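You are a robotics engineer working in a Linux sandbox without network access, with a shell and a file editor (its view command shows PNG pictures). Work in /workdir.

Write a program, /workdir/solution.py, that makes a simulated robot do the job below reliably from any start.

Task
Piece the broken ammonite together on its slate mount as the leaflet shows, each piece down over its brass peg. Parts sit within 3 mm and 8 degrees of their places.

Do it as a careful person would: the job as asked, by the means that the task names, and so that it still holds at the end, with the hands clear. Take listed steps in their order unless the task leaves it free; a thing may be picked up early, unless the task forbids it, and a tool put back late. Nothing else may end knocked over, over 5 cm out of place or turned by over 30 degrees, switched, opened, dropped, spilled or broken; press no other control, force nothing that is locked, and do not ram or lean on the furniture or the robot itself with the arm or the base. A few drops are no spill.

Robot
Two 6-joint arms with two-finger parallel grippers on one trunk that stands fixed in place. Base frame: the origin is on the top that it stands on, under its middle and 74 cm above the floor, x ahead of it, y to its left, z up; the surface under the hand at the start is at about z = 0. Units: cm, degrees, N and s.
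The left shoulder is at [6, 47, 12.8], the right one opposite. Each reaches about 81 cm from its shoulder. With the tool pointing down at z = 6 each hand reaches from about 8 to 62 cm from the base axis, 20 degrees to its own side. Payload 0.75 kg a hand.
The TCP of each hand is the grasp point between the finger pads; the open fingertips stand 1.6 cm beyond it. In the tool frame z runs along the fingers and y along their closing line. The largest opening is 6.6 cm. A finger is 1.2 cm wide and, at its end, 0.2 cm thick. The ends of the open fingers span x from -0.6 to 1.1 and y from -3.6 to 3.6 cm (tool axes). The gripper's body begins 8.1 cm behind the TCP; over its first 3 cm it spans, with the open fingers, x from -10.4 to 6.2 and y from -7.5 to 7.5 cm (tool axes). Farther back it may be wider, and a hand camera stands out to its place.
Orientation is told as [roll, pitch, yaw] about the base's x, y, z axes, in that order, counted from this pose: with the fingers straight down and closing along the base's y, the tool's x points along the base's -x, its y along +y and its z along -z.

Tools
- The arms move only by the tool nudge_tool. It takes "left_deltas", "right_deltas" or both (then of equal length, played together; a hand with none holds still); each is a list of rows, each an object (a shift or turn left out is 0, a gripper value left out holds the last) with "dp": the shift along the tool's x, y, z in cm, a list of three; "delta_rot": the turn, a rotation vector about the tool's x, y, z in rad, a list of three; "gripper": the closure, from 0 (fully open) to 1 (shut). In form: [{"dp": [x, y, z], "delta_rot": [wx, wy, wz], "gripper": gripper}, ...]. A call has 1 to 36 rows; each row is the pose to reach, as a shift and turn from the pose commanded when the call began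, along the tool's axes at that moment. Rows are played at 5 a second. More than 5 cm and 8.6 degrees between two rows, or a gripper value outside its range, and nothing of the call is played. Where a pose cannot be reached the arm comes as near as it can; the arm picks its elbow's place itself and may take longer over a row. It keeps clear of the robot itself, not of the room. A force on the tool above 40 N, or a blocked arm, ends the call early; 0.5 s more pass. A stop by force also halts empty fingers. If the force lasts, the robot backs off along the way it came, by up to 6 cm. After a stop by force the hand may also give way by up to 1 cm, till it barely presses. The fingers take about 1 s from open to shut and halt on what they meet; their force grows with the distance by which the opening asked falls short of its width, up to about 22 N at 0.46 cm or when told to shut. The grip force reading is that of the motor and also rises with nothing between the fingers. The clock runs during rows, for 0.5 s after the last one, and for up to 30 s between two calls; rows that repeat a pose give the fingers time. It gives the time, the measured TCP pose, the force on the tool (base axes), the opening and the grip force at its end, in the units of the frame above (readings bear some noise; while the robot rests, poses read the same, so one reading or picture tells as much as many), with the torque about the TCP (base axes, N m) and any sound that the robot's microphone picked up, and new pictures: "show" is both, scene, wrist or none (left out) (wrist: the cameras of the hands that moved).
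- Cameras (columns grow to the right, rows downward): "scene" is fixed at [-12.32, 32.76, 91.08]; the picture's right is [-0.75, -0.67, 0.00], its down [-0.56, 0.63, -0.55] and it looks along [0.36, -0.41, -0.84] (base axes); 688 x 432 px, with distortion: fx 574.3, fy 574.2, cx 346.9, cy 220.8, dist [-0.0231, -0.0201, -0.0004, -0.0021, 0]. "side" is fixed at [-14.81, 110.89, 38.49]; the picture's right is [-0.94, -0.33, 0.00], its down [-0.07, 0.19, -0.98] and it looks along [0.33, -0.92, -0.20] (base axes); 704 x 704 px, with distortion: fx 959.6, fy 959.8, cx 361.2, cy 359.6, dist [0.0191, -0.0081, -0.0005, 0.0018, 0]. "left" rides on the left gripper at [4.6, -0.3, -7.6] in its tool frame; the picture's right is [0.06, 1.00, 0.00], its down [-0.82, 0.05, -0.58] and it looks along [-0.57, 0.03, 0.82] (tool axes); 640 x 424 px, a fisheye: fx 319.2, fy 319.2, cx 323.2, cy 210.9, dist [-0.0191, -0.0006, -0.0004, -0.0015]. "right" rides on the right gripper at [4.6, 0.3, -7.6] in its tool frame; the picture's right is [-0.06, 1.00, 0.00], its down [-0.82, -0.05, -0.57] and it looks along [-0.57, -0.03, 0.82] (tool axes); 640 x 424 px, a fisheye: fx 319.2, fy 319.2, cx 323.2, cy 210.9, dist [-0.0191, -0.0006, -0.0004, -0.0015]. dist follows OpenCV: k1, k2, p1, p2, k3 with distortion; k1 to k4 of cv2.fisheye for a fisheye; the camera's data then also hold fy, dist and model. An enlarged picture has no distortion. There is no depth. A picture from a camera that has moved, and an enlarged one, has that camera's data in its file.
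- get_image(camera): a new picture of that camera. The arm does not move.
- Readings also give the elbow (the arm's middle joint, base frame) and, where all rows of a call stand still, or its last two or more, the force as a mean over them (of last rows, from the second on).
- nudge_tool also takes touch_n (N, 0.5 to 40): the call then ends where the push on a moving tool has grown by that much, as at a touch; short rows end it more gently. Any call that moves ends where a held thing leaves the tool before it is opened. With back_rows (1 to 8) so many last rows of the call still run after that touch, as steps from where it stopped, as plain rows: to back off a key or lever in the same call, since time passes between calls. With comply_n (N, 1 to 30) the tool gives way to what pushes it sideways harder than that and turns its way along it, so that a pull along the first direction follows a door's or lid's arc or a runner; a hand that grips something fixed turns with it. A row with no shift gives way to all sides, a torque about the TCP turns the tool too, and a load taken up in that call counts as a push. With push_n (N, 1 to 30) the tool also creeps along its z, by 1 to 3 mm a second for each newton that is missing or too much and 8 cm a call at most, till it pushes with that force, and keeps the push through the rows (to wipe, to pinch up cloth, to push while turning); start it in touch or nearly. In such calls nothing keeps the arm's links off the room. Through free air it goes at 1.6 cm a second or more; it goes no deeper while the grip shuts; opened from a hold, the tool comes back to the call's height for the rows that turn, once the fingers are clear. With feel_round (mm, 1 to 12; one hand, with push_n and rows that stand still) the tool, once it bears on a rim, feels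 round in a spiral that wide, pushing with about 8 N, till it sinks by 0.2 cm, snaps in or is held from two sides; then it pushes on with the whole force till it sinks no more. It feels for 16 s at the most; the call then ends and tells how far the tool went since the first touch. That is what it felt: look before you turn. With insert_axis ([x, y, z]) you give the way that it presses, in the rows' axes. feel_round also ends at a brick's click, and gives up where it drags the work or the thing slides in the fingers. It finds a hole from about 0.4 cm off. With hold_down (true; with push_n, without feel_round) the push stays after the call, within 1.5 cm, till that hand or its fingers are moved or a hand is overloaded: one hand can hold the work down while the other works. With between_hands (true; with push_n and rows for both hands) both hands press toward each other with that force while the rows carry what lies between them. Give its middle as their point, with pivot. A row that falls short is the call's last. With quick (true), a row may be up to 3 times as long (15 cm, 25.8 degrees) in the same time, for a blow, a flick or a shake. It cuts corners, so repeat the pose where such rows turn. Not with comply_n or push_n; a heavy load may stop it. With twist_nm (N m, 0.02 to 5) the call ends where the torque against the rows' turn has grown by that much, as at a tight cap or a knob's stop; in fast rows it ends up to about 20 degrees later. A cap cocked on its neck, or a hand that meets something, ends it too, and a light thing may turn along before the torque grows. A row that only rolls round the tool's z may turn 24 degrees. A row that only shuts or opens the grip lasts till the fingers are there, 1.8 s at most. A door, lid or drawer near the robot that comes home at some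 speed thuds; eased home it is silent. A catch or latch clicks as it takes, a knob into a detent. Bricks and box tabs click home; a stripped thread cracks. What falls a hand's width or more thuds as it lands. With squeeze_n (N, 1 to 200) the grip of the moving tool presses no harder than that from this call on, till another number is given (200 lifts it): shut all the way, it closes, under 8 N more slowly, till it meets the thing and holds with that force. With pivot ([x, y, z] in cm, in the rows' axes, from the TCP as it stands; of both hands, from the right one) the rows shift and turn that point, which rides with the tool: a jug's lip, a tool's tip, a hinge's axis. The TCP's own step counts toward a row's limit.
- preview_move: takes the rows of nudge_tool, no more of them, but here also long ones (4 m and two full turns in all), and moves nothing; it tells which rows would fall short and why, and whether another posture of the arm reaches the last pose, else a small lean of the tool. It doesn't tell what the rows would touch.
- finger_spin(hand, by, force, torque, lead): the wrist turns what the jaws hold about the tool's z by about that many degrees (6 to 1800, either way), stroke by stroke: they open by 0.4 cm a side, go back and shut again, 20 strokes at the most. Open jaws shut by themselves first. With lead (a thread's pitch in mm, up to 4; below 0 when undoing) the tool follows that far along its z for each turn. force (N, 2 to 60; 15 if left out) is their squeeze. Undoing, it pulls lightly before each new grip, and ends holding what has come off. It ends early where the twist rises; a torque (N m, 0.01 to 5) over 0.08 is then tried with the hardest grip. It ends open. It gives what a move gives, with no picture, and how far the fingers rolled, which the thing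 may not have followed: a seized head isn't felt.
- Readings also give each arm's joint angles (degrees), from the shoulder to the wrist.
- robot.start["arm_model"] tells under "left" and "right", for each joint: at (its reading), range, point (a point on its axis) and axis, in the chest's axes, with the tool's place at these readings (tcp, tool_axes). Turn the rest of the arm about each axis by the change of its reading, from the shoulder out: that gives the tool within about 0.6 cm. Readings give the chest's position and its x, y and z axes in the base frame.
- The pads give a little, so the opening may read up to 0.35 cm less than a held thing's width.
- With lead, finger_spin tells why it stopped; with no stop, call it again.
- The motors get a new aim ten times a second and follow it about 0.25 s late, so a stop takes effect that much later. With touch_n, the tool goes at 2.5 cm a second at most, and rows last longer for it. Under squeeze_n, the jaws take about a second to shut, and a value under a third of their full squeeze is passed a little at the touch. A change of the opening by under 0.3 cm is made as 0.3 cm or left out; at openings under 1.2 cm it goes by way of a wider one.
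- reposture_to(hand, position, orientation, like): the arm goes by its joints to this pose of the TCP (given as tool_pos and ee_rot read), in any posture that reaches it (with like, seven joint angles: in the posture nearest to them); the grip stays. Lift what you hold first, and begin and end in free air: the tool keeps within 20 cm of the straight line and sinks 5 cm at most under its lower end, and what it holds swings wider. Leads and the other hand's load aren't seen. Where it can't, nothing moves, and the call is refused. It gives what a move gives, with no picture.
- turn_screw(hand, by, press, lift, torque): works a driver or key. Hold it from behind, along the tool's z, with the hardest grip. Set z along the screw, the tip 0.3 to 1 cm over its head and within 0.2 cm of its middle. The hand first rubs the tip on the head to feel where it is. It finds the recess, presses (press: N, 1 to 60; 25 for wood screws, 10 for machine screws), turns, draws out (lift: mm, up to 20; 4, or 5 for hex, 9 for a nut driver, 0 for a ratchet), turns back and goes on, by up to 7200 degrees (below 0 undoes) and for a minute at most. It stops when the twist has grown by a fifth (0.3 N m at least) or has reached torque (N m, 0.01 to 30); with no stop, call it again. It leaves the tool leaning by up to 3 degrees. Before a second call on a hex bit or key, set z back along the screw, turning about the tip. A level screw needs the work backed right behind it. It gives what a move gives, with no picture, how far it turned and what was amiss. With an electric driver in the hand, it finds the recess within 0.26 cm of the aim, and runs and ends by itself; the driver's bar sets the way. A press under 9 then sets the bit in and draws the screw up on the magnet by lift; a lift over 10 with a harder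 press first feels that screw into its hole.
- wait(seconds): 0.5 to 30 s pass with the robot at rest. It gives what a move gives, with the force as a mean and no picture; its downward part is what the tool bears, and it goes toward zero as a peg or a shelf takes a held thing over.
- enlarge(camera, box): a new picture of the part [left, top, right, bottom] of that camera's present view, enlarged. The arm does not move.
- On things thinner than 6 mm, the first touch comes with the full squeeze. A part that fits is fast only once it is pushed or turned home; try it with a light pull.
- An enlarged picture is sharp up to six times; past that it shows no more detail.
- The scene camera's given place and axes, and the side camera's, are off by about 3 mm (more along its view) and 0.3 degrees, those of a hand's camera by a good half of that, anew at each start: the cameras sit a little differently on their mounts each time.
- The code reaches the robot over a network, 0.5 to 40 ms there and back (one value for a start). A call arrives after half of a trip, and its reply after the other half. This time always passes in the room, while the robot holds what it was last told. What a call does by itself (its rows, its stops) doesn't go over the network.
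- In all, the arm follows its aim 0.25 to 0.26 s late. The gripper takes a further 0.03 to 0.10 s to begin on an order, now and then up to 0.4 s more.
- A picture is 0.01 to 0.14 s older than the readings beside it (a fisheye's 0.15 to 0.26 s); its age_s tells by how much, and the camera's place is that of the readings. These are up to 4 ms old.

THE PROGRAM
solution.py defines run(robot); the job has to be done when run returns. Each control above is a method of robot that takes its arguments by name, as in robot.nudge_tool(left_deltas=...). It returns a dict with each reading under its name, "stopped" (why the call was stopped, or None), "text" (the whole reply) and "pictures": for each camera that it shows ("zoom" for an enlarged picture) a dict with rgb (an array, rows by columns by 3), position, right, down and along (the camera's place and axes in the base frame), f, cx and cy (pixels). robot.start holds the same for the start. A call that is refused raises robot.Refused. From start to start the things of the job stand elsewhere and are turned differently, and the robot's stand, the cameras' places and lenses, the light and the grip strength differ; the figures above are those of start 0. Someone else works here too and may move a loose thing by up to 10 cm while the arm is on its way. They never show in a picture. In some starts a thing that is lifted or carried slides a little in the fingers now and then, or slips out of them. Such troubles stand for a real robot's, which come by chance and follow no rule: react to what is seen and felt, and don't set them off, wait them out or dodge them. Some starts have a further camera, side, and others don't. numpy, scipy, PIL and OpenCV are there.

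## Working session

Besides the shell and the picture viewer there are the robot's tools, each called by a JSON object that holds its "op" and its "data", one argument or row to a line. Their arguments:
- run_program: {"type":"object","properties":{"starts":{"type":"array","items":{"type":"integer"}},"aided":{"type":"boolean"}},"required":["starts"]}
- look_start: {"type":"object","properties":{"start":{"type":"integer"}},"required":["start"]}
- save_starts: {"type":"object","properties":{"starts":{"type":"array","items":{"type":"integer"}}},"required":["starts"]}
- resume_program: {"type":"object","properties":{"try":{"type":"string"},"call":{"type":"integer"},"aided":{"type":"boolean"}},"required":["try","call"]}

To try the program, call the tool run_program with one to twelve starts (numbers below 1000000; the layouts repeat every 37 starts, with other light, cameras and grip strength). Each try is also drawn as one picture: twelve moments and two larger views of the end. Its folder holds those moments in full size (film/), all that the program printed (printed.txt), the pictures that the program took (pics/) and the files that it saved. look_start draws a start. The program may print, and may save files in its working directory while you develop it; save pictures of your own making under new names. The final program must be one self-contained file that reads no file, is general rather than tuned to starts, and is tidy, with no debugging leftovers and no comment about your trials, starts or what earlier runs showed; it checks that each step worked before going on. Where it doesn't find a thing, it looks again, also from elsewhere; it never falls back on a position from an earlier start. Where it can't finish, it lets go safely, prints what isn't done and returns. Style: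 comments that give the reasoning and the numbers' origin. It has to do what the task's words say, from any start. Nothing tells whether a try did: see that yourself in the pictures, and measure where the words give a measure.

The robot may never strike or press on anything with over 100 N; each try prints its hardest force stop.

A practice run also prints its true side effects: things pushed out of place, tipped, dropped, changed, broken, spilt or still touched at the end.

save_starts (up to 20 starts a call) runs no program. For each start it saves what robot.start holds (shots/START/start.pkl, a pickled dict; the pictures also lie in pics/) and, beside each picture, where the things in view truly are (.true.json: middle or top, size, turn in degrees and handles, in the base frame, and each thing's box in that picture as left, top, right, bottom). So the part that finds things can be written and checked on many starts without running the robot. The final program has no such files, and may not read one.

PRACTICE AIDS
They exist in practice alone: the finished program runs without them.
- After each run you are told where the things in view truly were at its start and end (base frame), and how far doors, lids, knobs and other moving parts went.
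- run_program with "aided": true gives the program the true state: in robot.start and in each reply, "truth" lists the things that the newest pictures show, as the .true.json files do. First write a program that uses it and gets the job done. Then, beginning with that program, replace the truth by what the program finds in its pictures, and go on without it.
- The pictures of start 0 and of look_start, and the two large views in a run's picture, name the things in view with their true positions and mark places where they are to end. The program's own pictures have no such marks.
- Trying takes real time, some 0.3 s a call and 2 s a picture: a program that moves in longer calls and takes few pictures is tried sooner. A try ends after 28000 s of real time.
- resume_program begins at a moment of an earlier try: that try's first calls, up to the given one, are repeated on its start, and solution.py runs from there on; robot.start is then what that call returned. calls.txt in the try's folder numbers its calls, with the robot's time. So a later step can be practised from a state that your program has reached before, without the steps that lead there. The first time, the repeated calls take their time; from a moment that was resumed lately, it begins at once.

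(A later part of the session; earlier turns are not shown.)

```bash
cd /workdir; cat src/b_vision.py
```

```text
# -------------------------------------------------------------------------------------- seeing

class View:
    """A picture with its camera.  `clear` marks the pixels that nothing known is covering."""

    def __init__(self, picture):
        self.rgb = picture["rgb"].astype(np.float32)
        self.focal = np.array([picture["f"], picture.get("fy", picture["f"])])
        self.centre = np.array([picture["cx"], picture["cy"]])
        self.model, self.dist = picture.get("model"), picture.get("dist")
        axes = np.array([picture["right"], picture["down"], picture["along"]]).T
        self.pose = shift(*picture["position"]) @ turn(*Rotation.from_matrix(axes).as_rotvec())
        self.clear = np.zeros(self.rgb.shape[:2], bool)
        self.clear[4:-4, 4:-4] = True
        if self.model == "fisheye":     # its corners are black
            rows, columns = np.indices(self.clear.shape)
            radius = np.hypot(columns - self.centre[0], rows - self.centre[1])
            self.clear &= radius < 0.52 * self.clear.shape[1]
        # `warm` is 1 on shell, brass and wood and -1 on slate, felt and the table.  It goes by the
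        # red that a pixel has beyond a grey one; the divide lies midway between the values measured
        # on shell and on felt.  What is burnt out has lost its colour, but is more likely shell.
        red, green, blue = cv2.split(cv2.GaussianBlur(self.rgb, (0, 0), 0.8))
        brightness = (red + green + blue) / 3 + 10
        grey = blue + brightness * np.percentile(((red - blue) / brightness)[self.clear], 15)
        warm = 2.5 * ((red - grey) / np.interp(brightness, [10, 120, 230], [12, 40, 44]) - 1)
        burnt = np.interp(red / np.percentile(red[self.clear], 99.9), [0.9, 0.97], [0, 1])
        warm = np.maximum(warm, burnt * (1.2 + np.maximum(red - grey, 0) / 40) - 1)
        self.warm = np.minimum(warm, 1).astype(np.float32)

    def project(self, points):
        x, y, z = np.moveaxis((points - self.pose[:3, 3]) @ self.pose[:3, :3], -1, 0)
        if self.model == "fisheye":
            off_axis = np.hypot(x, y) + 1e-9
            angle = np.minimum(np.arctan2(off_axis, z), 1.55)   # the polynomial folds back beyond
            scale = angle * np.polyval(np.r_[self.dist[::-1], 1], angle ** 2) / off_axis
        else:
            scale = 1 / np.maximum(z, 0.1)
        x, y = x * scale, y * scale
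        if self.model == "radial":
            k1, k2, p1, p2, k3 = self.dist
            r2 = np.minimum(x * x + y * y, 1.5)
            gain = 1 + r2 * (k1 + r2 * (k2 + r2 * k3))
            x, y = (x * gain + 2 * p1 * x * y + p2 * (r2 + 2 * x * x),
                    y * gain + 2 * p2 * x * y + p1 * (r2 + 2 * y * y))
        return np.stack([x, y], -1) * self.focal + self.centre

    def cover(self, bodies, margin=0):
        """The pixels that bodies (each given as rings) cover, widened by a margin in pixels."""
        mask = np.zeros(self.clear.shape, np.uint8)
        for rings in bodies:
            fill_rings(mask, self.project(rings))
        return cv2.dilate(mask, disc(margin)) > 0

    def hide(self, bodies, margin):
        self.clear = self.clear & ~self.cover(bodies, margin)


def disc(radius):
    return cv2.getStructuringElement(cv2.MORPH_ELLIPSE, (2 * radius + 1, 2 * radius + 1))


def fill_rings(mask, pixels):
    fixed = np.round(np.clip(pixels, -5000, 5000) * 16).astype(np.int32)
    for i in range(len(fixed) - 1):
        cv2.fillConvexPoly(mask, cv2.convexHull(fixed[i:i + 2].reshape(-1, 2)), 1, cv2.LINE_8, 4)


def sample(image, pixels, method=cv2.INTER_LINEAR):
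    pixels = pixels.astype(np.float32)
    return cv2.remap(image, pixels[..., 0], pixels[..., 1], method, borderMode=cv2.BORDER_REPLICATE)


def inside(mask, pixels):
    column, row = np.moveaxis(np.round(pixels).astype(int), -1, 0)
    within = (column >= 0) & (row >= 0) & (column < mask.shape[1]) & (row < mask.shape[0])
    return within & mask[row * within, column * within]


def best_peaks(response, offsets, window):
    """Place and strength of the best peak in each row; near peaks count for more than far ones."""
    left, middle, right = response[:, :-2], response[:, 1:-1], response[:, 2:]
    offsets = np.broadcast_to(offsets, response.shape)
    nearness = np.exp(-(offsets[:, 1:-1] / window) ** 2) * (abs(offsets[:, 1:-1]) <= window)
    merit = np.where((middle >= left) & (middle > right), middle * nearness, 0)
    at = np.arange(len(merit)), merit.argmax(1)
    between = 0.5 * (left[at] - right[at]) / np.minimum(left[at] - 2 * middle[at] + right[at], -1e-9)
    place = offsets[:, 1:-1][at] + np.clip(between, -1, 1) * (offsets[:, 1] - offsets[:, 0])
    return place, np.where(merit[at] > 0, middle[at], 0)


def pixel_slopes(view, pose, points, normals):
    """How far the points move along their normals (pixels) for a small twist of their pose."""
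    here = view.project(apply(pose, points))
    moved = np.array([apply(pose @ from_twist(step), points) for step in 1e-4 * np.eye(6)])
    return ((view.project(moved) - here) * normals).sum(-1).T / 1e-4


def robust_step(slopes, misses, scale, drift, spread):
    """The twist that best removes the misses, with the information that the misses hold.

    Misses beyond `scale` pixels lose their weight.  `drift` is the twist from the expected pose
    to the present one, `spread` the standard deviation of each of its six parts.
    """
    step, prior = np.zeros(6), np.diag(np.asarray(spread, float) ** -2)
    for _ in range(4):
        weights = 1 / (scale ** 2 + (misses - slopes @ step) ** 2)
        information = slopes.T @ (slopes * weights[:, None])
        step = np.linalg.solve(information + prior, slopes.T @ (weights * misses) - prior @ drift)
    return step, information


def spread_of(cm, degrees):
    return np.r_[np.broadcast_to(cm, 3), np.broadcast_to(degrees, 3) * DEG]


def mount_bodies(mount, seated, pegs=True):
    """All that stands on the slate: the core, the seated pieces and the bare pegs."""
    bodies = [CORE] + [apply(SEAT[k], ROUGH[k]) for k in seated] + (PEGS if pegs else [])
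    return [apply(mount, rings) for rings in bodies]


class MountFit:
    """The mount's pose, fitted to the white outlines in one view.

    The pose may differ from the guess by about `spread`, taken about the point `anchor`.
    """

    def __init__(self, view, guess, seated, anchor, spread, windows=(8, 5, 3, 2)):
        self.anchor = shift(*anchor)
        local = inv(self.anchor) @ guess
        points, ahead = apply(local, LINE_POINTS), apply(local, LINE_POINTS + 0.01 * LINE_ALONG)
        whiteness = view.rgb.min(2)
        pose, self.hits, self.share, self.information = self.anchor, 0, 0.0, np.zeros((6, 6))
        for window in windows:
            free = view.clear & ~view.cover(mount_bodies(pose @ local, seated), 3)
            pixels = view.project(apply(pose, points))
            seen = inside(free, pixels)
            self.expected = int(seen.sum())
            if self.expected < 5:
                self.hits, self.share = 0, 0.0
                break
            pixels = pixels[seen]
            along = view.project(apply(pose, ahead[seen])) - pixels
            normals = perpendicular(along)
            # Profiles across the lines are sampled at a quarter of each line's width.
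            stride = np.maximum(0.5, 25 * norm(along) * LINE_WIDTH[seen])
            offsets = stride[:, None] * np.arange(-2 * window - 8, 2 * window + 9)
            profiles = sample(whiteness, pixels[:, None] + offsets[..., None] * normals[:, None])
            ridges = gaussian_filter1d(profiles, 1.6, 1) - gaussian_filter1d(profiles, 3.6, 1)
            misses, strength = best_peaks(ridges, offsets, window)
            warm = sample(view.warm, (pixels + misses[:, None] * normals)[None])[0]
            found = (strength > 3) & (warm < 0.6)
            slopes = pixel_slopes(view, pose, points[seen][found], normals[found])
            step, self.information = robust_step(slopes, misses[found], window / 5,
                                                 to_twist(inv(self.anchor) @ pose), spread)
            pose = pose @ from_twist(step)
            self.hits = int((abs(misses[found] - slopes @ step) < 0.8).sum())
            self.share = self.hits / self.expected
        self.pose = pose @ local
        self.good = self.hits >= 20 and self.share > 0.75


def find_mount(view, seated, spread):
    """Search a whole view for the outlines, at every turn.  Gives a good MountFit or None."""
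    cell, corner, half = 0.25, np.array([-5.0, -55.0]), 56
    grid = np.stack(np.meshgrid(np.arange(300), np.arange(440)), -1) * cell + corner
    pixels = view.project(np.dstack([grid, np.full(grid.shape[:2], SLATE_TOP)]))
    thin = cv2.morphologyEx(view.rgb.min(2), cv2.MORPH_TOPHAT, disc(4))
    warm = view.warm > 0.6
    lines = np.clip(thin / 40 - 0.3, 0, 1) * (cv2.dilate(warm.astype(np.uint8), disc(1)) == 0)
    clear = inside(view.clear, pixels)
    lines = sample(cv2.GaussianBlur(lines, (0, 0), 1), pixels) * clear
    lines = cv2.GaussianBlur(lines, (0, 0), 1.2) - cv2.GaussianBlur(lines, (0, 0), 4)
    warm = sample(warm.astype(np.float32), pixels) * clear
    # The warm core has to stand inside the outlines; that rules out the leaflet's many lines.
    near_core = cv2.blur(warm, (45, 45))[half:-half, half:-half] > 0.05
    free = cKDTree(np.vstack([b.reshape(-1, 3) for b in mount_bodies(np.eye(4), seated)]))
    bare = LINE_POINTS[free.query(LINE_POINTS)[0] > 0.9] if seated else LINE_POINTS
    candidates = []
    for yaw in np.arange(0, 360, 5) * DEG:
        pattern = np.zeros((2 * half + 1, 2 * half + 1), np.float32)
        columns, rows = np.round(apply(turn(z=yaw), bare)[:, :2].T / cell + half).astype(int)
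        pattern[rows, columns] = 1
        match = cv2.matchTemplate(lines, pattern, cv2.TM_CCORR) * near_core
        _, score, _, place = cv2.minMaxLoc(match)
        candidates.append((score, yaw, *((np.array(place) + half) * cell + corner)))
    fits = [MountFit(view, level_pose(x, y, SLATE_TOP, yaw), seated, (x, y, SLATE_TOP), spread,
                     (12, 12, 8, 8, 5, 3, 2)) for _, yaw, x, y in sorted(candidates)[-14:]]
    return max((fit for fit in fits if fit.good), key=lambda fit: fit.hits * fit.share, default=None)


def contour_samples(view, k, pose):
    """Where a piece's edges should show: pixels, outward normals, points on the piece, and
    which of them lie on its silhouette (the others are the rims of its broken faces)."""
    rings = SHAPE[k]
    pixels = view.project(apply(pose, rings))
    origin = pixels.min((0, 1)) - 2
    size = (pixels.max((0, 1)) + 2 - origin).max()
    zoom = min(5, 700 / size)
    mask = np.zeros((int(size * zoom) + 2,) * 2, np.uint8)
    fill_rings(mask, (pixels - origin) * zoom)
    border = max(cv2.findContours(mask, cv2.RETR_EXTERNAL, cv2.CHAIN_APPROX_NONE)[0], key=len)
    border, stride = border[:, 0].astype(float), max(1, int(2.5 * zoom))
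    normals = perpendicular(gaussian_filter1d(border, 4, 0, order=1, mode="wrap")[::stride])
    edge = gaussian_filter1d(border, 2, 0, mode="wrap")[::stride] / zoom + origin
    points = rings.reshape(-1, 3)[cKDTree(pixels.reshape(-1, 2)).query(edge)[1]]
    silhouette, outer = cKDTree(edge), len(edge)
    eye = apply(inv(pose), view.pose[:3, 3])
    for end, outward in ((0, -1), (-1, 1)):
        facing = outward * np.cross(rings[end, -1] - rings[end, 0], [0, 0, 1])
        if facing @ (eye - rings[end, 0]) > 0:
            apart = silhouette.query(pixels[end, 1:-1])[0] > 5
            edge = np.r_[edge, pixels[end, 1:-1][apart]]
            normals = np.r_[normals, perpendicular(pixels[end, 2:] - pixels[end, :-2])[apart]]
            points = np.r_[points, rings[end, 1:-1][apart]]
    seen = inside(view.clear, edge)
    return edge[seen], normals[seen], points[seen], (np.arange(len(edge)) < outer)[seen]


def edge_misses(view, edge, normals, outer, window):
    """How far along its normal each edge really lies, and whether one was found."""
    offsets = np.arange(-window - 3, window + 3.01, 0.5)
    across = edge[:, None] + offsets[:, None] * normals[:, None]
    if window > 3:      # from afar only the end of the warm colour is safe; ribs would mislead
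        cooling = -gaussian_filter1d(sample(view.warm, across), 2, 1, order=1)
        misses, strength = best_peaks(cooling, offsets, window)
        return misses, outer & (strength > 0.1)
    slope = gaussian_filter1d(sample(view.rgb, across, cv2.INTER_CUBIC), 1.5, 1, order=1)
    contrast = np.sqrt((slope ** 2).mean(2) + 2 * (slope[..., 0] - slope[..., 2]) ** 2)
    misses, strength = best_peaks(contrast, offsets, window)
    return misses, strength > 2


def fit_piece(views, k, pose, spread, windows=(10, 7, 5, 3, 2, 2)):
    """Fit piece k to its edges in the views.  Gives its pose and the share of edges that match."""
    expected, share = pose, 0.0
    for window in windows:
        slopes, misses, count = [np.zeros((0, 6))], [np.zeros(0)], 0
        for view in views:
            edge, normals, points, outer = contour_samples(view, k, pose)
            if len(edge):
                miss, found = edge_misses(view, edge, normals, outer, window)
                slopes.append(pixel_slopes(view, pose, points[found], normals[found]))
                misses.append(miss[found])
                count += len(edge)
        if count < 20:
            return pose, 0.0
        slopes, misses = np.vstack(slopes), np.concatenate(misses)
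        step, _ = robust_step(slopes, misses, window / 3, to_twist(inv(expected) @ pose), spread)
        pose = pose @ from_twist(step)
        share = (abs(misses - slopes @ step) < 0.9).sum() / count
    return pose, share


def spot_pieces(view, kinds, attitudes, centre, extent):
    """Rough (k, pose) guesses for the warm shapes within `extent` of a point.

    The view is laid out on a level plane, and matched with the shadows that pieces of these kinds
    and attitudes would throw on it from the camera.
    """
    cell, plane, half = 0.2, 2.7, 42
    steps, eye = np.arange(-extent - half * cell, extent + half * cell, cell), view.pose[:3, 3]
    grid = np.stack(np.meshgrid(steps + centre[0], steps + centre[1]), -1)
    pixels = view.project(np.dstack([grid, np.full(grid.shape[:2], plane)]))
    clear = inside(view.clear, pixels)
    warm = sample(view.warm, pixels) * clear
    # Burnt-out ribs are filled in; the boards' wooden rims, narrower than any piece, are wiped out.
    warm = np.where(warm > -0.5, cv2.morphologyEx(warm, cv2.MORPH_CLOSE, disc(3)), warm)
    warm = cv2.morphologyEx(warm, cv2.MORPH_OPEN, disc(3)) * clear
    shapes = (warm[half:-half, half:-half] > 0.5).astype(np.uint8)
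    guesses = []
    for left, top, width, height, area in cv2.connectedComponentsWithStats(shapes)[2][1:]:
        if not 2.5 < area * cell ** 2 < 200:
            continue
        patch = warm[top:top + height + 2 * half, left:left + width + 2 * half]
        places = grid[top + half:top + half + height, left + half:left + half + width].reshape(-1, 2)
        middle = places.mean(0)
        trials = [(k, level_pose(*middle, plane, yaw * DEG) @ attitude @ inv(MIDDLE[k]))
                  for k in kinds for attitude in attitudes for yaw in range(0, 360, 12)]
        scores = []
        for k, pose in trials:
            rays = apply(pose, ROUGH[k]) - eye
            shadow = eye[:2] + rays[..., :2] * (plane - eye[2]) / rays[..., 2:]
            body = np.zeros((2 * half + 1, 2 * half + 1), np.uint8)
            fill_rings(body, (shadow - middle) / cell + half)
            rim = cv2.dilate(body, disc(2)) - body
            pattern = (body / max(body.sum(), 1) - rim / max(rim.sum(), 1)).astype(np.float32)
            scores.append(cv2.matchTemplate(patch, pattern / 2, cv2.TM_CCORR).ravel())
        scores = np.array(scores)
        while scores.max() > 0.5:
            distance = norm(places - places[scores.max(0).argmax()])
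            near, best = np.where(distance < 1.5, scores, 0), []
            for i in np.argsort(-near.max(1)):
                k, pose = trials[i]
                if near[i].max() < near.max() - 0.25 or len(best) == 16:
                    break
                if all(k != j or angle_between(pose, other) > 35 * DEG for j, other in best):
                    best.append((k, shift(*places[near[i].argmax()] - middle) @ pose))
            guesses += best
            scores[:, distance < 2.2] = 0
    return guesses


def merit_of(views, k, pose, share):
    """The share of matching edges, marked down by as much of the piece as is out of sight."""
    points = apply(pose, ROUGH[k])
    return share * (0.6 + 0.4 * np.mean([inside(v.clear, v.project(points)) for v in views]))


def locate(views, k, guesses):
    """The best (merit, pose) of piece k in all the views, from (view, pose) guesses."""
    def fitted(views, pose, windows=(10, 7, 5, 3, 2, 2)):
        pose, share = fit_piece(views, k, pose, spread_of(1, 15), windows=windows)
        return merit_of(views, k, pose, share), pose

    def shaken(best):
        """A fit can catch on a rib or a shadow; fresh fits from close by shake it loose."""
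        for jolt in np.random.default_rng(0).normal(size=(10, 6)) * spread_of(0.15, 8):
            if best[0] < 0.9:
                pose = best[1] @ MIDDLE[k] @ from_twist(jolt) @ inv(MIDDLE[k])
                best = max(best, fitted(views, pose, (7, 5, 3, 3, 2, 2)), key=FIRST)
        return best

    found = sorted((fitted([view], pose) for view, pose in guesses), key=FIRST)[-10:]
    found = sorted((fitted(views, pose) for _, pose in found), key=FIRST)[-3:]
    return max(map(shaken, found), key=FIRST, default=(0.0, None))
```

```bash
cd /workdir; cat src/d_plan.py
```

```text
# ------------------------------------------------------------------------------------ planning

CARRY_HEIGHT = 6.8      # of a carried piece's underside: 1.5 cm over the tallest thing in its way
SKEW = -math.atan(math.log(2.1) / (2 * math.pi))    # the centre line runs outward by this angle
PAD = shift(0.2, 0, 0.9)                            # the spot of the pads that is to bear
EASY_LEAN = 27 * DEG    # leaning this much, the tool can swing all round within the wrist's range
# The gripper's body, from the robot's data sheet: the fingers' rail and, across it, the housing.
# The last points are the corners of the wrist.
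BODY = np.array([(x, y, -8.1) for x in np.linspace(-10.4, 6.2, 15)
                 for y in np.linspace(-7.5, 7.5, 13) if abs(x) < 4 or abs(y) < 4]
                + [(x, y, -20) for x in (-4, 4) for y in (-4, 4)])
# How a piece can be set down.  Of its ends, the thin one makes the steadier foot.  Tipped sideways
# by less than 50 degrees it sinks on to its underside, and a hand can lean just enough for that.
FLAT, UPSIDE_DOWN, *TIPPED = [turn(x=roll * DEG) @ turn(z=-SKEW) for roll in (0, 180, 39, -39)]
STANDING = turn(y=-90 * DEG) @ turn(z=SECTOR / 2)

# The tool's pose is given in the piece's frame.  With no place, the piece goes to its seat.
Step = collections.namedtuple("Step", "arm tool opening place", defaults=(None, None))
NO_WAY = math.inf, None


def ways_to_pinch(k, arms):
    """Across the piece's width or its height, at or near its middle, and from all round.  A small
    piece is taken less deep, which keeps the fingertips 0.5 cm above the ground."""
    options = []
    for along, side, pitch, flip in itertools.product((0, -0.18, 0.18), (0, 90),
                                                      range(-180, 180, 6), (0, 180)):
        tool = (inv(SEAT[k]) @ seat_pose(k + along) @ MIDDLE[k] @ turn(z=SKEW) @ turn(x=side * DEG)
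                @ turn(y=pitch * DEG) @ turn(z=flip * DEG)
                @ shift(z=max(1.2 - MIDDLE[k][2, 3], 0)) @ DOWN @ inv(PAD))
        options += [(6 * abs(along), Step(arm, tool)) for arm in arms]
    return options


def lean_of(tool):
    return math.pi - tilt_of(tool)


def lowest(k, pose):
    return apply(pose, SHAPE[k][::4])[..., 2].min()


def raised(pose, height):
    return shift(z=max(height - pose[2, 3], 0)) @ pose


def overhang(tool):
    """How far out the foot of the leaflet has to be for the gripper's body to clear it.  The
    leaflet stands behind the work and leans back by 0.73 cm for each cm of height."""
    x, _, z = apply(tool, BODY).T
    return (x - 0.7 * z).max()


def far_edge(mount):
    return mount[0, 3] + abs(mount[0, :2]) @ SLATE_HALF


def cheapest(options):
    return min(options, key=FIRST, default=NO_WAY)


def weighed(options, cost_of):
    """The options with a further cost added, without those that it rules out."""
    options = ((cost + cost_of(step), step) for cost, step in options)
    return [option for option in options if option[0] < math.inf]


class Planner:
    """Chooses the next step that brings piece k nearer to its seat.

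    Options are (cost, Step).  Costs are points: 1 is a little awkward, 7 means touching something.
    """

    def __init__(self, mount, seated, loose, k):
        self.mount, self.to_mount, self.k, self.lying = mount, inv(mount), k, loose[k]
        bodies = [apply(pose, SHAPE[j][::2]) for j, pose in loose.items() if j != k]
        bodies += [apply(mount @ SEAT[j], SHAPE[j][::2]) for j in seated] + mount_bodies(mount, ())
        points = np.vstack([rings.reshape(-1, 3) for rings in bodies])
        self.obstacles, self.footprints = cKDTree(points), cKDTree(points[:, :2])

    def clearance(self, points):
        """The distance from these points to the slate and to what stands about, up to 2 cm."""
        local = apply(self.to_mount, points)
        to_slate = np.maximum((abs(local[..., :2]) - SLATE_HALF).max(-1), local[..., 2] + 0.3)
        to_things = self.obstacles.query(points, distance_upper_bound=2)[0]
        return min(to_slate.min(), to_things.min(), 2)

    def room(self, pose):
        """How much free slate there is around the piece.  Fingers may be out beyond the slate's
        edge or over its label, so these count as 1.3 cm farther off."""
        outline = apply(pose, ROUGH[self.k][:, ::2].reshape(-1, 3))
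        local = apply(self.to_mount, outline)[:, :2]
        to_step = min((SLATE_HALF - abs(local)).min(), (local - LABEL_CORNER).max(1).min())
        return min(self.footprints.query(outline[:, :2])[0].min(), to_step + 1.3)

    def leaning(self, piece, step):
        """The cost of the tool's lean at a piece; its body has to stay above the piece's ground."""
        tool = piece @ step.tool
        if apply(tool, BODY)[:, 2].min() < lowest(self.k, piece) + 0.6:
            return math.inf
        return (lean_of(tool) / (25 * DEG)) ** 2

    def crowding(self, piece, step):
        """The cost of leaning and stretching, and of the gripper's body coming near things, the
        leaflet or the robot's trunk."""
        tool, cost = piece @ step.tool, self.leaning(piece, step)
        lifted = shift(z=CARRY_HEIGHT - lowest(self.k, piece)) @ tool
        if not (cost < math.inf and step.arm.reaches(tool) and step.arm.reaches(lifted)):
            return math.inf
        body = apply(tool, BODY)
        clearance = min(self.clearance(body), body[:, 2].min() - BOARD_TOP)
        if clearance < 0.6:
            return math.inf
        open_table = max(far_edge(self.mount), apply(piece, ROUGH[self.k])[..., 0].max())
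        stretch = 35 - step.arm.joints_for(tool)[2] / DEG
        return (cost + 4 * max(0, 1.8 - clearance) + max(0, overhang(tool) - open_table)
                + 2 * max(0, 7 - norm(body[:, :2]).min()) + 0.1 * max(0, stretch))

    def touching(self, tool, opening):
        """The cost of the open fingers coming near other things or the side of the slate."""
        wedges = np.array([np.linspace(rings[0], rings[1], 14) for rings in fingers(opening)])
        return 12 * max(0, 0.6 - self.clearance(apply(tool, wedges)))

    def pinching(self, step):
        """The same where the piece lies, and that of their passing close by the piece itself."""
        narrowed = 2 * HALF_WIDTH[self.k] + 2 - step.opening
        return self.touching(self.lying @ step.tool, step.opening) + 0.8 * narrowed

    @staticmethod
    def repeating(failed, step):
        """The cost of a grip much like one that has just failed."""
        return sum(3 for other in failed if angle_between(other.tool, step.tool) < 20 * DEG
                   and norm(other.tool[:3, 3] - step.tool[:3, 3]) < 0.5)

    def by_way_of_slate(self, best, picks, onward, detour, attitude, resting):
        """The better of `best` and a detour: with one of the `picks` the piece is set on the slate
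        in this attitude and comes to rest, and one of the `onward` grips takes it up again."""
        attitude, resting = (pose @ inv(MIDDLE[self.k]) for pose in (attitude, resting))
        attitude, resting = (shift(z=-lowest(self.k, pose)) @ pose for pose in (attitude, resting))
        picks = [option for option in picks if self.leaning(attitude, option[1]) < math.inf]
        if cheapest(picks)[0] + detour >= best[0]:
            return best
        onward = [option for option in onward if self.leaning(resting, option[1]) < math.inf]
        least = (cheapest(weighed(picks, partial(self.leaning, attitude)))[0]
                 + cheapest(weighed(onward, partial(self.leaning, resting)))[0])
        spots = [self.mount @ level_pose(x, y, 0, yaw * DEG) for x, y, yaw in
                 itertools.product(range(-11, 12, 2), range(-10, 11, 2), range(0, 360, 30))]
        rooms = [self.room(spot @ resting) for spot in spots]
        for room, spot in sorted(zip(rooms, spots), key=FIRST, reverse=True):
            if room < 1.0 or least + detour >= best[0]:
                break
            cost, step = cheapest(weighed(picks, partial(self.crowding, spot @ attitude)))
            if cost + detour < best[0]:
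                cost += detour + cheapest(weighed(onward, partial(self.crowding, spot @ resting)))[0]
                cost += self.touching(spot @ attitude @ step.tool, 2 * HALF_WIDTH[self.k] + 1.3)
                best = cheapest([best, (cost, step._replace(place=spot @ attitude))])
                detour += 0.05      # later spots are tighter, and the search has to end
        return best

    def plan(self, arms, failed):
        """Each arm reaches only part of the mount.  So a piece may have to be laid on the slate
        first, to be taken from there by the other hand or with another grip.

        One grip can turn a piece by a quarter at the most.  So one that has fallen on its side is
        set down tipped, and one that lies upside down is stood on its end first; where it lies
        too tight for that, it is moved to the open slate as it is.
        """
        grips, seat = ways_to_pinch(self.k, arms), self.mount @ SEAT[self.k]
        picks = []
        for cost, step in weighed(grips, partial(self.crowding, self.lying)):
            cost += self.repeating(failed, step)
            picks.append(cheapest(weighed([(cost, step._replace(opening=2 * HALF_WIDTH[self.k] + gap))
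                                           for gap in (2.0, 1.3, 0.8)], self.pinching)))

        def seating(step):
            return self.crowding(seat, step) if lean_of(step.tool) < EASY_LEAN else math.inf

        best, onward = cheapest(weighed(picks, seating)), weighed(grips, seating)
        for detour, attitudes, resting in ((4, [FLAT] + TIPPED, FLAT), (10, [STANDING], STANDING),
                                           (22, [UPSIDE_DOWN], UPSIDE_DOWN)):
            for attitude in attitudes:
                best = self.by_way_of_slate(best, picks, onward, detour, attitude, resting)
            onward = weighed(grips, partial(self.leaning, resting))
        self.cost = best[0]  #DEV
        if best[0] == math.inf:
            raise Setback("no hand can take it from where it lies to its seat")
        return best[1]
```

```bash
cd /workdir; cat src/e_job.py
```

```text
# ------------------------------------------------------------------------------------- the job

# Where a hand goes to look the table over: ahead, and to its own side.  A view takes in about
# 20 by 45 cm.  The second round is made only for what the first has missed.
PIECE_LOOKOUTS = [[(14, 24), (25, 22), (36, 26), (37, 39), (24, 37)],
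                  [(14, 42), (30, 56), (46, 40), (42, 20), (34, 4), (23, 2), (14, 8)]]
MOUNT_LOOKOUTS = [(27, 5), (20, -6), (33, 12), (19, 18), (32, 30)]
# Calibration views of the mount, spread over each wrist joint's range: the tool's roll, its lean
# toward the shoulder and sideways (degrees), and its distance.
CALIBRATION_VIEWS = [(-130, 20, 0, 13), (-65, 10, 18, 11), (0, 30, 0, 16), (0, 5, 0, 9),
                     (65, 10, -18, 11), (130, 20, 0, 13)]
UNCALIBRATED = spread_of(3, [5, 5, 20])         # the readings' errors, from the robot's data sheet
LEVEL = spread_of([1, 1, 0.5], [0.1, 0.1, 15])
# Merits of a piece's fit: the right pose gives about 0.95, a look-alike 0.8 at the most.
SURE, LIKELY = 0.82, 0.62
# Offsets at which a piece is tried if it won't go down: the socket's catch is about 0.2 cm.
PEG_SEARCH = [(0, 0), (0, 0), (0.2, 0), (0, -0.2), (-0.15, 0), (0, 0.2), (0.25, -0.25)]
STANDOFF = shift(z=-6)  # this far back along the fingers they are clear of any piece
STEPS_PER_PIECE, SURVEYS = 16, 8


def levelled(pose, z=None):
    return level_pose(pose[0, 3], pose[1, 3], pose[2, 3] if z is None else z, yaw_of(pose))


def eased(tool):
    """The tool's pose with no more than an easy lean."""
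    excess, axis = lean_of(tool) - EASY_LEAN, np.cross(tool[2, :3], [0, 0, 1])
    return tool @ turn(*excess * axis / norm(axis)) if excess > 0 else tool


def apart(k, one, other):
    """How far any point of piece k is moved between two poses."""
    return norm(apply(one, ROUGH[k]) - apply(other, ROUGH[k])).max()


class Job:
    def __init__(self, robot):
        self.robot = robot
        self.arms = [Arm(robot, "right"), Arm(robot, "left")]
        self.arm = None         # the one at work; the other waits at its own side
        self.mount = None
        self.mount_in_doubt = False
        self.loose = {}         # piece -> where it was last seen
        self.seated = set()
        self.held = None        # the pose of the piece in the hand, in the tool frame
        self.failed = []        # the grips that have failed in a row
        self.surveys = 0

    @property
    def unseated(self):
        return [k for k in range(PIECES) if k not in self.seated]

    # ---- moving about

    @property
    def free_air(self):
        """The height above which nothing is in the way, not even a piece that stands on end."""
        tops = [apply(pose, ROUGH[k])[..., 2].max() + 1.5 for k, pose in self.loose.items()]
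        return max([CARRY_HEIGHT] + tops)

    def travel(self, goal, hanging=FINGERTIP + 0.5):
        """Take the tool up, across and down to the goal, with this much hanging below it."""
        start, end = (raised(pose, self.free_air + hanging) for pose in (self.arm.pose, goal))
        # While it turns, the gripper's body keeps off the leaflet and the trunk as at both ends.
        far = max(overhang(start), overhang(end), 0 if self.mount is None else far_edge(self.mount))
        near = min(7, *(apply(pose, BODY)[:, 0].min() for pose in (start, end)))
        poses = [start]
        for one, other in ((start, eased(start)), (eased(start), eased(end)), (eased(end), end)):
            for pose in self.arm.line(one, other, 3, 7.5 * DEG) if one is not other else ():
                ahead = max(0, near - apply(pose, BODY)[:, 0].min()) - max(0, overhang(pose) - far)
                poses.append(shift(ahead) @ pose)
        self.arm.move(*map(self.arm.drawn_in, poses + [goal]))

    @staticmethod
    def waiting_pose(arm):
        return shift(arm.shoulder[0] + 27, arm.shoulder[1], 24) @ DOWN

    def use(self, arm):
        if self.arm not in (None, arm):
            self.travel(self.waiting_pose(self.arm))
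        self.arm = arm

    def look_from(self, ahead, aside):
        self.travel(shift(ahead, aside * np.sign(self.arm.shoulder[1]), 22) @ DOWN)
        return self.arm.look()

    def look_at(self, point, roll, lean, sway, distance):
        """A view of a point; the tool leans farther toward the shoulder where it must to reach."""
        heading = math.atan2(*(point - self.arm.shoulder)[1::-1])
        for extra in range(30):
            pose = (level_pose(*point, heading) @ shift(-extra / 2) @ turn(y=-(lean + extra) * DEG)
                    @ turn(x=sway * DEG) @ DOWN @ turn(z=roll * DEG) @ shift(1, 0, -distance))
            if self.arm.reaches(pose):
                break
        self.travel(pose)
        return self.arm.look()

    # ---- finding things

    def search_mount(self, spread):
        for lookout in MOUNT_LOOKOUTS:
            view = self.look_from(*lookout)
            fit = find_mount(view, self.seated, spread)
            if fit:
                return view, fit
        raise Setback("the mount's outlines are not to be seen")

    def calibrate(self):
        """Calibrate both arms on the mount.  The first also settles where the mount is."""
        for arm in self.arms:
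            arm.errors = np.zeros(len(UNKNOWNS))
            arm.reposture(self.waiting_pose(arm))
        for arm in self.arms:
            self.use(arm)
            view, fit = self.search_mount(UNCALIBRATED)
            sightings, leeway = [(arm.joints, view.pose, fit)], 0.001
            if arm is self.arms[0]:
                self.mount, leeway = levelled(fit.pose, SLATE_TOP), 5
            self.mount, misfit = arm.calibrate(sightings, self.mount, leeway)
            for angles in CALIBRATION_VIEWS[::1 if arm.joints[5] < 0 else -1]:
                view = self.look_at(self.mount[:3, 3], *angles)
                fit = MountFit(view, self.mount, (), self.mount[:3, 3], spread_of(1, 3),
                               (12, 12, 8, 5, 3, 2))
                fit = fit if fit.good else find_mount(view, (), UNCALIBRATED)
                if fit:
                    sightings.append((arm.joints, view.pose, fit))
                    self.mount, misfit = arm.calibrate(sightings, self.mount, leeway)
            note('calibrated', arm.side, len(sightings), misfit, self.mount[:2, 3], yaw_of(self.mount) / DEG, arm.errors / UNKNOWNS)  #DEV
            if len(sightings) < 5 or misfit > 7:
                raise Setback("the views of the mount do not agree")
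        # The arms agree with each other only if the mount has stayed put all the while.
        self.use(self.arms[0])
        view = self.look_at(self.mount[:3, 3], 0, 15, 0, 14)
        fit = MountFit(view, self.mount, (), self.mount[:3, 3], spread_of(0.1, 0.3), (5, 3, 2))
        if not fit.good:
            raise Setback("the mount was moved meanwhile")

    def without_ammonite(self, view):
        view.hide(mount_bodies(self.mount, self.seated, pegs=False), 2)
        return view

    def astray(self, k, pose):
        """A mark-down for a pose that is sunk in the ground or floats over a board.  A piece looks
        much like its neighbour in size seen from nearer or farther, which would do just that."""
        points = apply(pose, ROUGH[k])
        on_slate = (abs(apply(inv(self.mount), points)[..., :2]) < SLATE_HALF - 0.5).all(-1)
        gap = (points[..., 2] - SLATE_TOP * on_slate).min()
        return 0.3 * max(0, -gap - 0.4, 0 if on_slate.any() else gap - BOARD_TOP - 0.4)

    def candidates(self, view, kinds, attitudes):
        """What may be loose pieces in a view, as (merit, k, pose)."""
        found = []
        for k, pose in spot_pieces(view, kinds, attitudes, view.pose[:2, 3] + [12, 0], 20):
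            pose, share = fit_piece([view], k, pose, spread_of(1, [8, 8, 15]))
            found.append((merit_of([view], k, pose, share) - self.astray(k, pose), k, pose))
        return found

    def table_views(self):
        for lookouts in PIECE_LOOKOUTS:
            for arm in sorted(self.arms, key=lambda arm: arm is not self.arm):
                self.use(arm)
                for lookout in lookouts:
                    yield self.without_ammonite(self.look_from(*lookout))

    def survey(self, fallen=()):
        """Look the table over until every loose piece is found, each at a place of its own."""
        self.surveys += 1
        if self.surveys > SURVEYS:
            raise Setback("it is nowhere to be seen")
        found = []
        for view in self.table_views():
            found += self.candidates(view, self.unseated, UPRIGHT)
            found += self.candidates(view, fallen, TUMBLED) if fallen else []
            places, sure = {}, 0
            for merit, k, pose in sorted(found, key=FIRST, reverse=True):
                taken = any(norm((pose @ MIDDLE[k] - other @ MIDDLE[j])[:2, 3])
                            < HALF_WIDTH[j] + HALF_WIDTH[k] - 0.3 for j, other in places.items())
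                if merit > (SURE if k in self.loose else LIKELY) and k not in places and not taken:
                    places[k] = pose
                    sure += merit > SURE
            note('survey', self.arm.side, sure, *[f'{k}:{m[:3, 3]}' for k, m in sorted(places.items())])  #DEV
            if sure == len(self.unseated):
                break
        self.loose.update(places)

    def sight(self, k, views):
        """The merit and pose of piece k in views from several sides: at its last place, or else
        among the shapes round about that are not other pieces."""
        views, last = [self.without_ammonite(view) for view in views], self.loose[k]
        merit, pose = locate(views, k, [(view, last) for view in views])
        if merit < SURE:
            for j in set(self.loose) - {k}:
                other, share = fit_piece(views, j, self.loose[j], spread_of(1, 15))
                for view in views if share > SURE else ():
                    view.hide([apply(other, ROUGH[j])], 2)
            merit, pose = locate(views, k, [(view, last) for view in views])
        for attitudes in (UPRIGHT, TUMBLED):
            if merit < SURE:
                guesses = [(view, guess) for view in views
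                           for _, guess in spot_pieces(view, [k], attitudes, last[:2, 3], 14)]
                merit, pose = max((merit, pose), locate(views, k, guesses), key=FIRST)
        note('sight', k, float(merit), pose[:3, 3], 'tilt', tilt_of(pose) / DEG, 'roll', math.atan2(pose[2, 1], pose[2, 2]) / DEG, 'moved', apart(k, pose, last))  #DEV
        if tilt_of(pose) < 20 * DEG:     # a small tilt is mostly the fit's error
            flat, share = fit_piece(views, k, levelled(pose), LEVEL)
            pose = flat if merit_of(views, k, flat, share) > merit - 0.06 else pose
        keep('held', k=k, pose=pose)  #DEV
        # A poor fit still counts where it bears out what was seen before.
        return merit - self.astray(k, pose) + (SURE - LIKELY) * (apart(k, pose, last) < 0.7), pose

    def search(self, k):
        """Look down on the piece's last place from three sides, then the whole table over."""
        merit = 0.0
        if k in self.loose:
            point = (self.loose[k] @ MIDDLE[k])[:3, 3]
            rolls = (-110, 0, 110) if self.arm.joints[5] < 0 else (110, 0, -110)
            merit, pose = self.sight(k, [self.look_at(point, roll, 10, 0, 16) for roll in rolls])
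            if merit > LIKELY:
                self.loose[k] = pose
        if merit < SURE:
            self.survey([k])

    def examine(self, k):
        """Plan the next step, and fix the piece's pose from two sides on the way down to it."""
        for _ in range(4):
            if k not in self.loose:
                raise Setback("it has not been seen")
            expected = self.loose[k]
            step = Planner(self.mount, self.seated, self.loose, k).plan(self.arms, self.failed)
            note('PLAN', k, step.arm.side, 'lean', lean_of(expected @ step.tool) / DEG, 'opening', step.opening, *(['seat'] if step.place is None else [step.place[:3, 3], 'tilt', tilt_of(step.place) / DEG]))  #DEV
            self.use(step.arm)
            self.travel(expected @ step.tool @ STANDOFF @ shift(0, 4, -3))
            first = self.arm.look()
            self.arm.move(self.arm.drawn_in(expected @ step.tool @ STANDOFF))
            merit, pose = self.sight(k, [first, self.arm.look()])
            if merit < SURE:
                self.search(k)
                continue
            self.loose[k] = pose
            if apart(k, pose, expected) < 1.5:
                return step
        raise Setback("its pose is not the same from one look to the next")

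    def check_hold(self, k, among_others=False):
        """Update `held`, for the piece may have slid in the fingers.  Gives the view."""
        if self.arm.opening < HALF_WIDTH[k]:
            raise Setback("it is not in the fingers")
        view, tool = self.arm.look(), self.arm.pose
        if among_others:
            view.hide(mount_bodies(self.mount, self.seated), 4)
        pose, share = fit_piece([view], k, self.piece, spread_of(0.02, 0.2), (3, 2, 2))
        s0, expected = share, self.piece  #DEV
        # It may have been turned a little as the pads closed, or have swung or slid between them.
        guesses = [(0, spread_of(0.1, [0.3, 0.3, 3]))]
        guesses += [(pitch, spread_of(0.5, [2, 10, 5])) for pitch in (0, -15, 15, -30, 30)]
        for pitch, spread in guesses:
            if share > 0.88:
                break
            guess = tool @ PAD @ turn(y=pitch * DEG) @ inv(PAD) @ self.held
            other, other_share = fit_piece([view], k, guess, spread, (20, 12, 7, 5, 3, 2, 2))
            if other_share > share + 0.06:
                pose, share = other, other_share
        note('in hand', self.arm.opening, to_twist(inv(expected) @ pose) / spread_of(1, 1), float(s0), float(share))  #DEV
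        keep('held', k=k, pose=pose)  #DEV
        if share < 0.5:
            raise Setback("what the fingers hold does not look like it")
        self.held = inv(tool) @ pose
        view.hide([apply(pose, ROUGH[k])], 6)
        return view

    def sits(self, k, seat):
        view = self.arm.look()
        view.hide(mount_bodies(self.mount, self.seated), 3)
        pose, share = fit_piece([view], k, seat, spread_of(0.05, 0.3), (3, 3, 2, 2))
        note('sits', k, to_twist(inv(seat) @ pose) / spread_of(1, 1), float(share))  #DEV
        keep('sits', k=k, pose=pose, seat=seat)  #DEV
        return share > 0.7 and norm(pose[:3, 3] - seat[:3, 3]) < 0.3

    def inspect(self):
        """Strike off any seated piece in whose place the slate shows."""
        view = self.look_at(self.mount[:3, 3], 0, 0, 0, 14)
        for k in sorted(self.seated):
            own = view.cover([apply(self.mount @ SEAT[k], ROUGH[k])]) & view.clear
            own = cv2.erode(own.astype(np.uint8), disc(3)) > 0
            own &= ~view.cover(mount_bodies(self.mount, self.seated - {k}))
            bare = (view.warm[own] < -0.9).sum()
            note('inspect', k, bare, own.sum())  #DEV
            if bare > 20 + 0.35 * own.sum():
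                self.seated.remove(k)
                self.loose[k] = self.mount @ SEAT[k]

    # ---- handling a piece

    @property
    def piece(self):
        return self.arm.pose @ self.held

    def move_piece(self, *poses, **options):
        self.arm.move(*(pose @ inv(self.held) for pose in poses), **options)

    def carry_over(self, k, pose):
        tool = pose @ inv(self.held)
        hanging = max(tool[2, 3] - lowest(k, pose), self.arm.pose[2, 3] - lowest(k, self.piece))
        self.travel(shift(z=max(0, CARRY_HEIGHT - lowest(k, pose))) @ tool, hanging)

    def pick(self, k, step):
        arm, lying = self.arm, self.loose[k]
        tool = lying @ step.tool
        tips = apply(tool, np.array(fingers(step.opening))[:, 0])[..., 2].min()
        tool = tool @ shift(z=-max(0, lowest(k, lying) + 0.3 - tips))
        arm.grip(step.opening)
        arm.move(tool @ shift(z=-HEIGHT[k] - 0.3))
        arm.move(tool, stride=1, free=False)
        note('at grasp', (inv(tool) @ arm.pose)[:3, 3], arm.opening)  #DEV
        if norm(arm.pose[:3, 3] - tool[:3, 3]) > 0.7 * HALF_WIDTH[k]:
            raise Setback("the fingers did not get down beside it")
        arm.grip(0)
        # The fingers centre the piece between them and leave it lying as it was otherwise.
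        self.held = inv(arm.pose) @ lying
        self.held[1, 3] += ((inv(step.tool) - self.held) @ MIDDLE[k])[1, 3]
        self.check_hold(k)
        arm.move(shift(z=1.5) @ arm.pose, stride=0.8)

    def let_go(self, k):
        """Take the push off, open no wider than the next whorl allows, and draw the fingers back."""
        arm = self.arm
        arm.move(arm.pose, free=False)
        self.loose[k], self.held = self.piece, None
        arm.grip(arm.opening + 0.9 + 0.08 * k)
        if abs(arm.pose[2, 1]) > 0.7:   # a tipped piece sinks off the lower finger as that slides out
            self.loose[k] = levelled(self.loose[k], SLATE_TOP)
            arm.move(shift(*-2 * HALF_WIDTH[k] * arm.pose[:2, 2]) @ arm.pose, stride=0.3, free=False)
        clear = arm.pose @ STANDOFF
        arm.move(arm.drawn_in(clear), arm.drawn_in(shift(z=1) @ clear), stride=0.8)
        arm.grip(FULL_OPENING)

    def lay_down(self, k, place):
        self.move_piece(shift(z=0.8) @ place, stride=2)
        self.move_piece(shift(z=-0.2) @ place, stride=0.4, free=False)
        note('laid', to_twist(inv(place) @ self.piece) / spread_of(1, 1), (self.piece - place)[2, 3])  #DEV
        self.let_go(k)

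    def find_seat(self, k):
        """The seat's pose as this arm sees it.  The piece is held near it, at the places where most
        of the outlines show beside it."""
        view = self.check_hold(k)
        camera = inv(self.piece) @ view.pose
        lines, seat = apply(self.mount, LINE_POINTS), self.mount @ SEAT[k]
        lookouts = []
        for along, across in itertools.product((0, -2, 2), (0, -3, 3, -5.5, 5.5)):
            pose = raised(seat @ shift(along, across), CARRY_HEIGHT)
            view.pose = pose @ camera
            free = view.clear & ~view.cover(mount_bodies(self.mount, self.seated), 3)
            showing = inside(free, view.project(lines)) & (norm(lines - seat[:3, 3]) < 12)
            if self.arm.reaches(pose @ inv(self.held)):
                lookouts.append((min(showing.sum(), 70) - math.hypot(along, across), pose))
        # Glare and shadow can blot out lines, so the later looks ask for less.
        for enough, (_, pose) in zip((0.75, 0.6, 0.5), sorted(lookouts, key=FIRST, reverse=True)):
            self.carry_over(k, pose)
            fit = MountFit(self.check_hold(k), self.mount, self.seated, seat[:3, 3],
                           spread_of([0.3, 0.3, 0.05], [0.15, 0.15, 0.7]))
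            note('mount', fit.hits, fit.expected, to_twist(inv(seat) @ fit.pose @ SEAT[k]) / spread_of(1, 1))  #DEV
            self.mount_in_doubt = fit.hits < 15 or fit.share < enough
            if not self.mount_in_doubt:
                self.mount = levelled(fit.pose, SLATE_TOP)
                return fit.pose @ SEAT[k]
        raise Setback("its seat is not to be seen where it was, or not within reach")

    def seat_piece(self, k):
        """Put the held piece down over its peg and let go."""
        arm, seat = self.arm, self.find_seat(k)
        for offset in PEG_SEARCH:
            # The piece comes down a little outward of its place, where the gap between the broken
            # faces is wider, and moves in just above the peg.
            over = seat @ shift(*offset, PEG_HEIGHT + 0.35)
            self.move_piece(over @ shift(0, -0.7, HEIGHT[k]), over @ shift(0, -0.7, 0.25), stride=1.5)
            self.check_hold(k, among_others=True)
            self.move_piece(over, stride=0.4)
            for good_enough in (0.06, 0.07, 0.09, 0.11, 0.13):
                error = (over - self.piece)[:3, 3]
                note('over', to_twist(inv(seat) @ self.piece) / spread_of(1, 1))  #DEV
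                if norm(error[:2]) < good_enough:
                    break
                arm.trim(self.piece[:3, 3], error)
            arm.move(shift(z=(seat - self.piece)[2, 3] - 0.35) @ arm.pose, stride=0.3, free=False)
            note('down', to_twist(inv(seat) @ self.piece) / spread_of(1, 1))  #DEV
            self.check_hold(k, among_others=True)
            if (self.piece - seat)[2, 3] < PEG_HEIGHT / 3:
                self.let_go(k)
                if not self.sits(k, seat):
                    raise Setback("it does not seem to sit in its outline")
                self.loose[k] = self.mount @ SEAT[k]
                return
            note('BLOCKED')  #DEV
            arm.move(shift(z=0.6) @ arm.pose, stride=0.4)
        raise Setback("it does not go down over its peg")

    # ---- the course of the job

    def advance(self, k):
        """Take one step with piece k."""
        if self.mount_in_doubt:
            self.mount_in_doubt = False
            self.mount = levelled(self.search_mount(LEVEL)[1].pose, SLATE_TOP)
            self.inspect()
            return
        step = self.examine(k)
        if self.is_home(k):
            return
        self.failed.append(step)    # until it has worked
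        self.pick(k, step)
        self.failed = []
        if step.place is None:
            self.seat_piece(k)
        else:
            self.carry_over(k, step.place)
            self.check_hold(k)
            self.lay_down(k, step.place)

    def is_home(self, k):
        """Lying flat this near to its place, a piece can only be down over its peg."""
        return k in self.loose and apart(k, self.loose[k], self.mount @ SEAT[k]) < 0.4

    def free_hand(self, k):
        """After a setback: rise, put a piece that is still held back where it came from, and open."""
        arm = self.arm
        if self.held is not None and arm.opening < HALF_WIDTH[k]:
            self.loose[k], self.held = levelled(self.piece, SLATE_TOP), None    # it fell from here
        arm.move(arm.drawn_in(raised(arm.pose, CARRY_HEIGHT + 3)), stride=1.5)
        if self.held is not None:
            self.carry_over(k, self.loose[k])
            self.lay_down(k, self.loose[k])
        arm.grip(FULL_OPENING)

    def recover(self, k):
        self.free_hand(k)
        if len(self.failed) == 2:       # something else may have been put in the fingers' way
            self.survey([k])
        self.search(k)

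    def attempt(self, what, action, *arguments, times=1):
        for _ in range(times):
            try:
                action(*arguments)
                return True
            except (Setback, self.robot.Refused) as setback:
                note('SETBACK', what, setback)  #DEV
                print(f"{what}: {setback}")
        return False

    def work(self):
        if not self.attempt("calibration", self.calibrate, times=4):
            return
        self.attempt("survey", self.survey, times=2)
        steps = collections.Counter()
        while self.unseated and steps[self.unseated[0]] < STEPS_PER_PIECE:
            k = self.unseated[0]
            steps[k] += 1
            what = f"piece {k + 1}"
            if not (self.attempt(what, self.advance, k) or self.attempt(what, self.recover, k, times=4)):
                return
            if self.is_home(k):
                del self.loose[k]
                self.seated.add(k)
                self.failed = []
            if not self.unseated:
                self.attempt("last look", self.inspect, times=2)


def run(robot):
    job = Job(robot)
    job.work()
    job.attempt("withdrawing", job.use, None, times=3)
    if job.unseated:
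        print("Not done: pieces", [k + 1 for k in job.unseated], "(1 is the smallest) are not seated.")
    else:
        print("All nine pieces sit on their pegs.")
```

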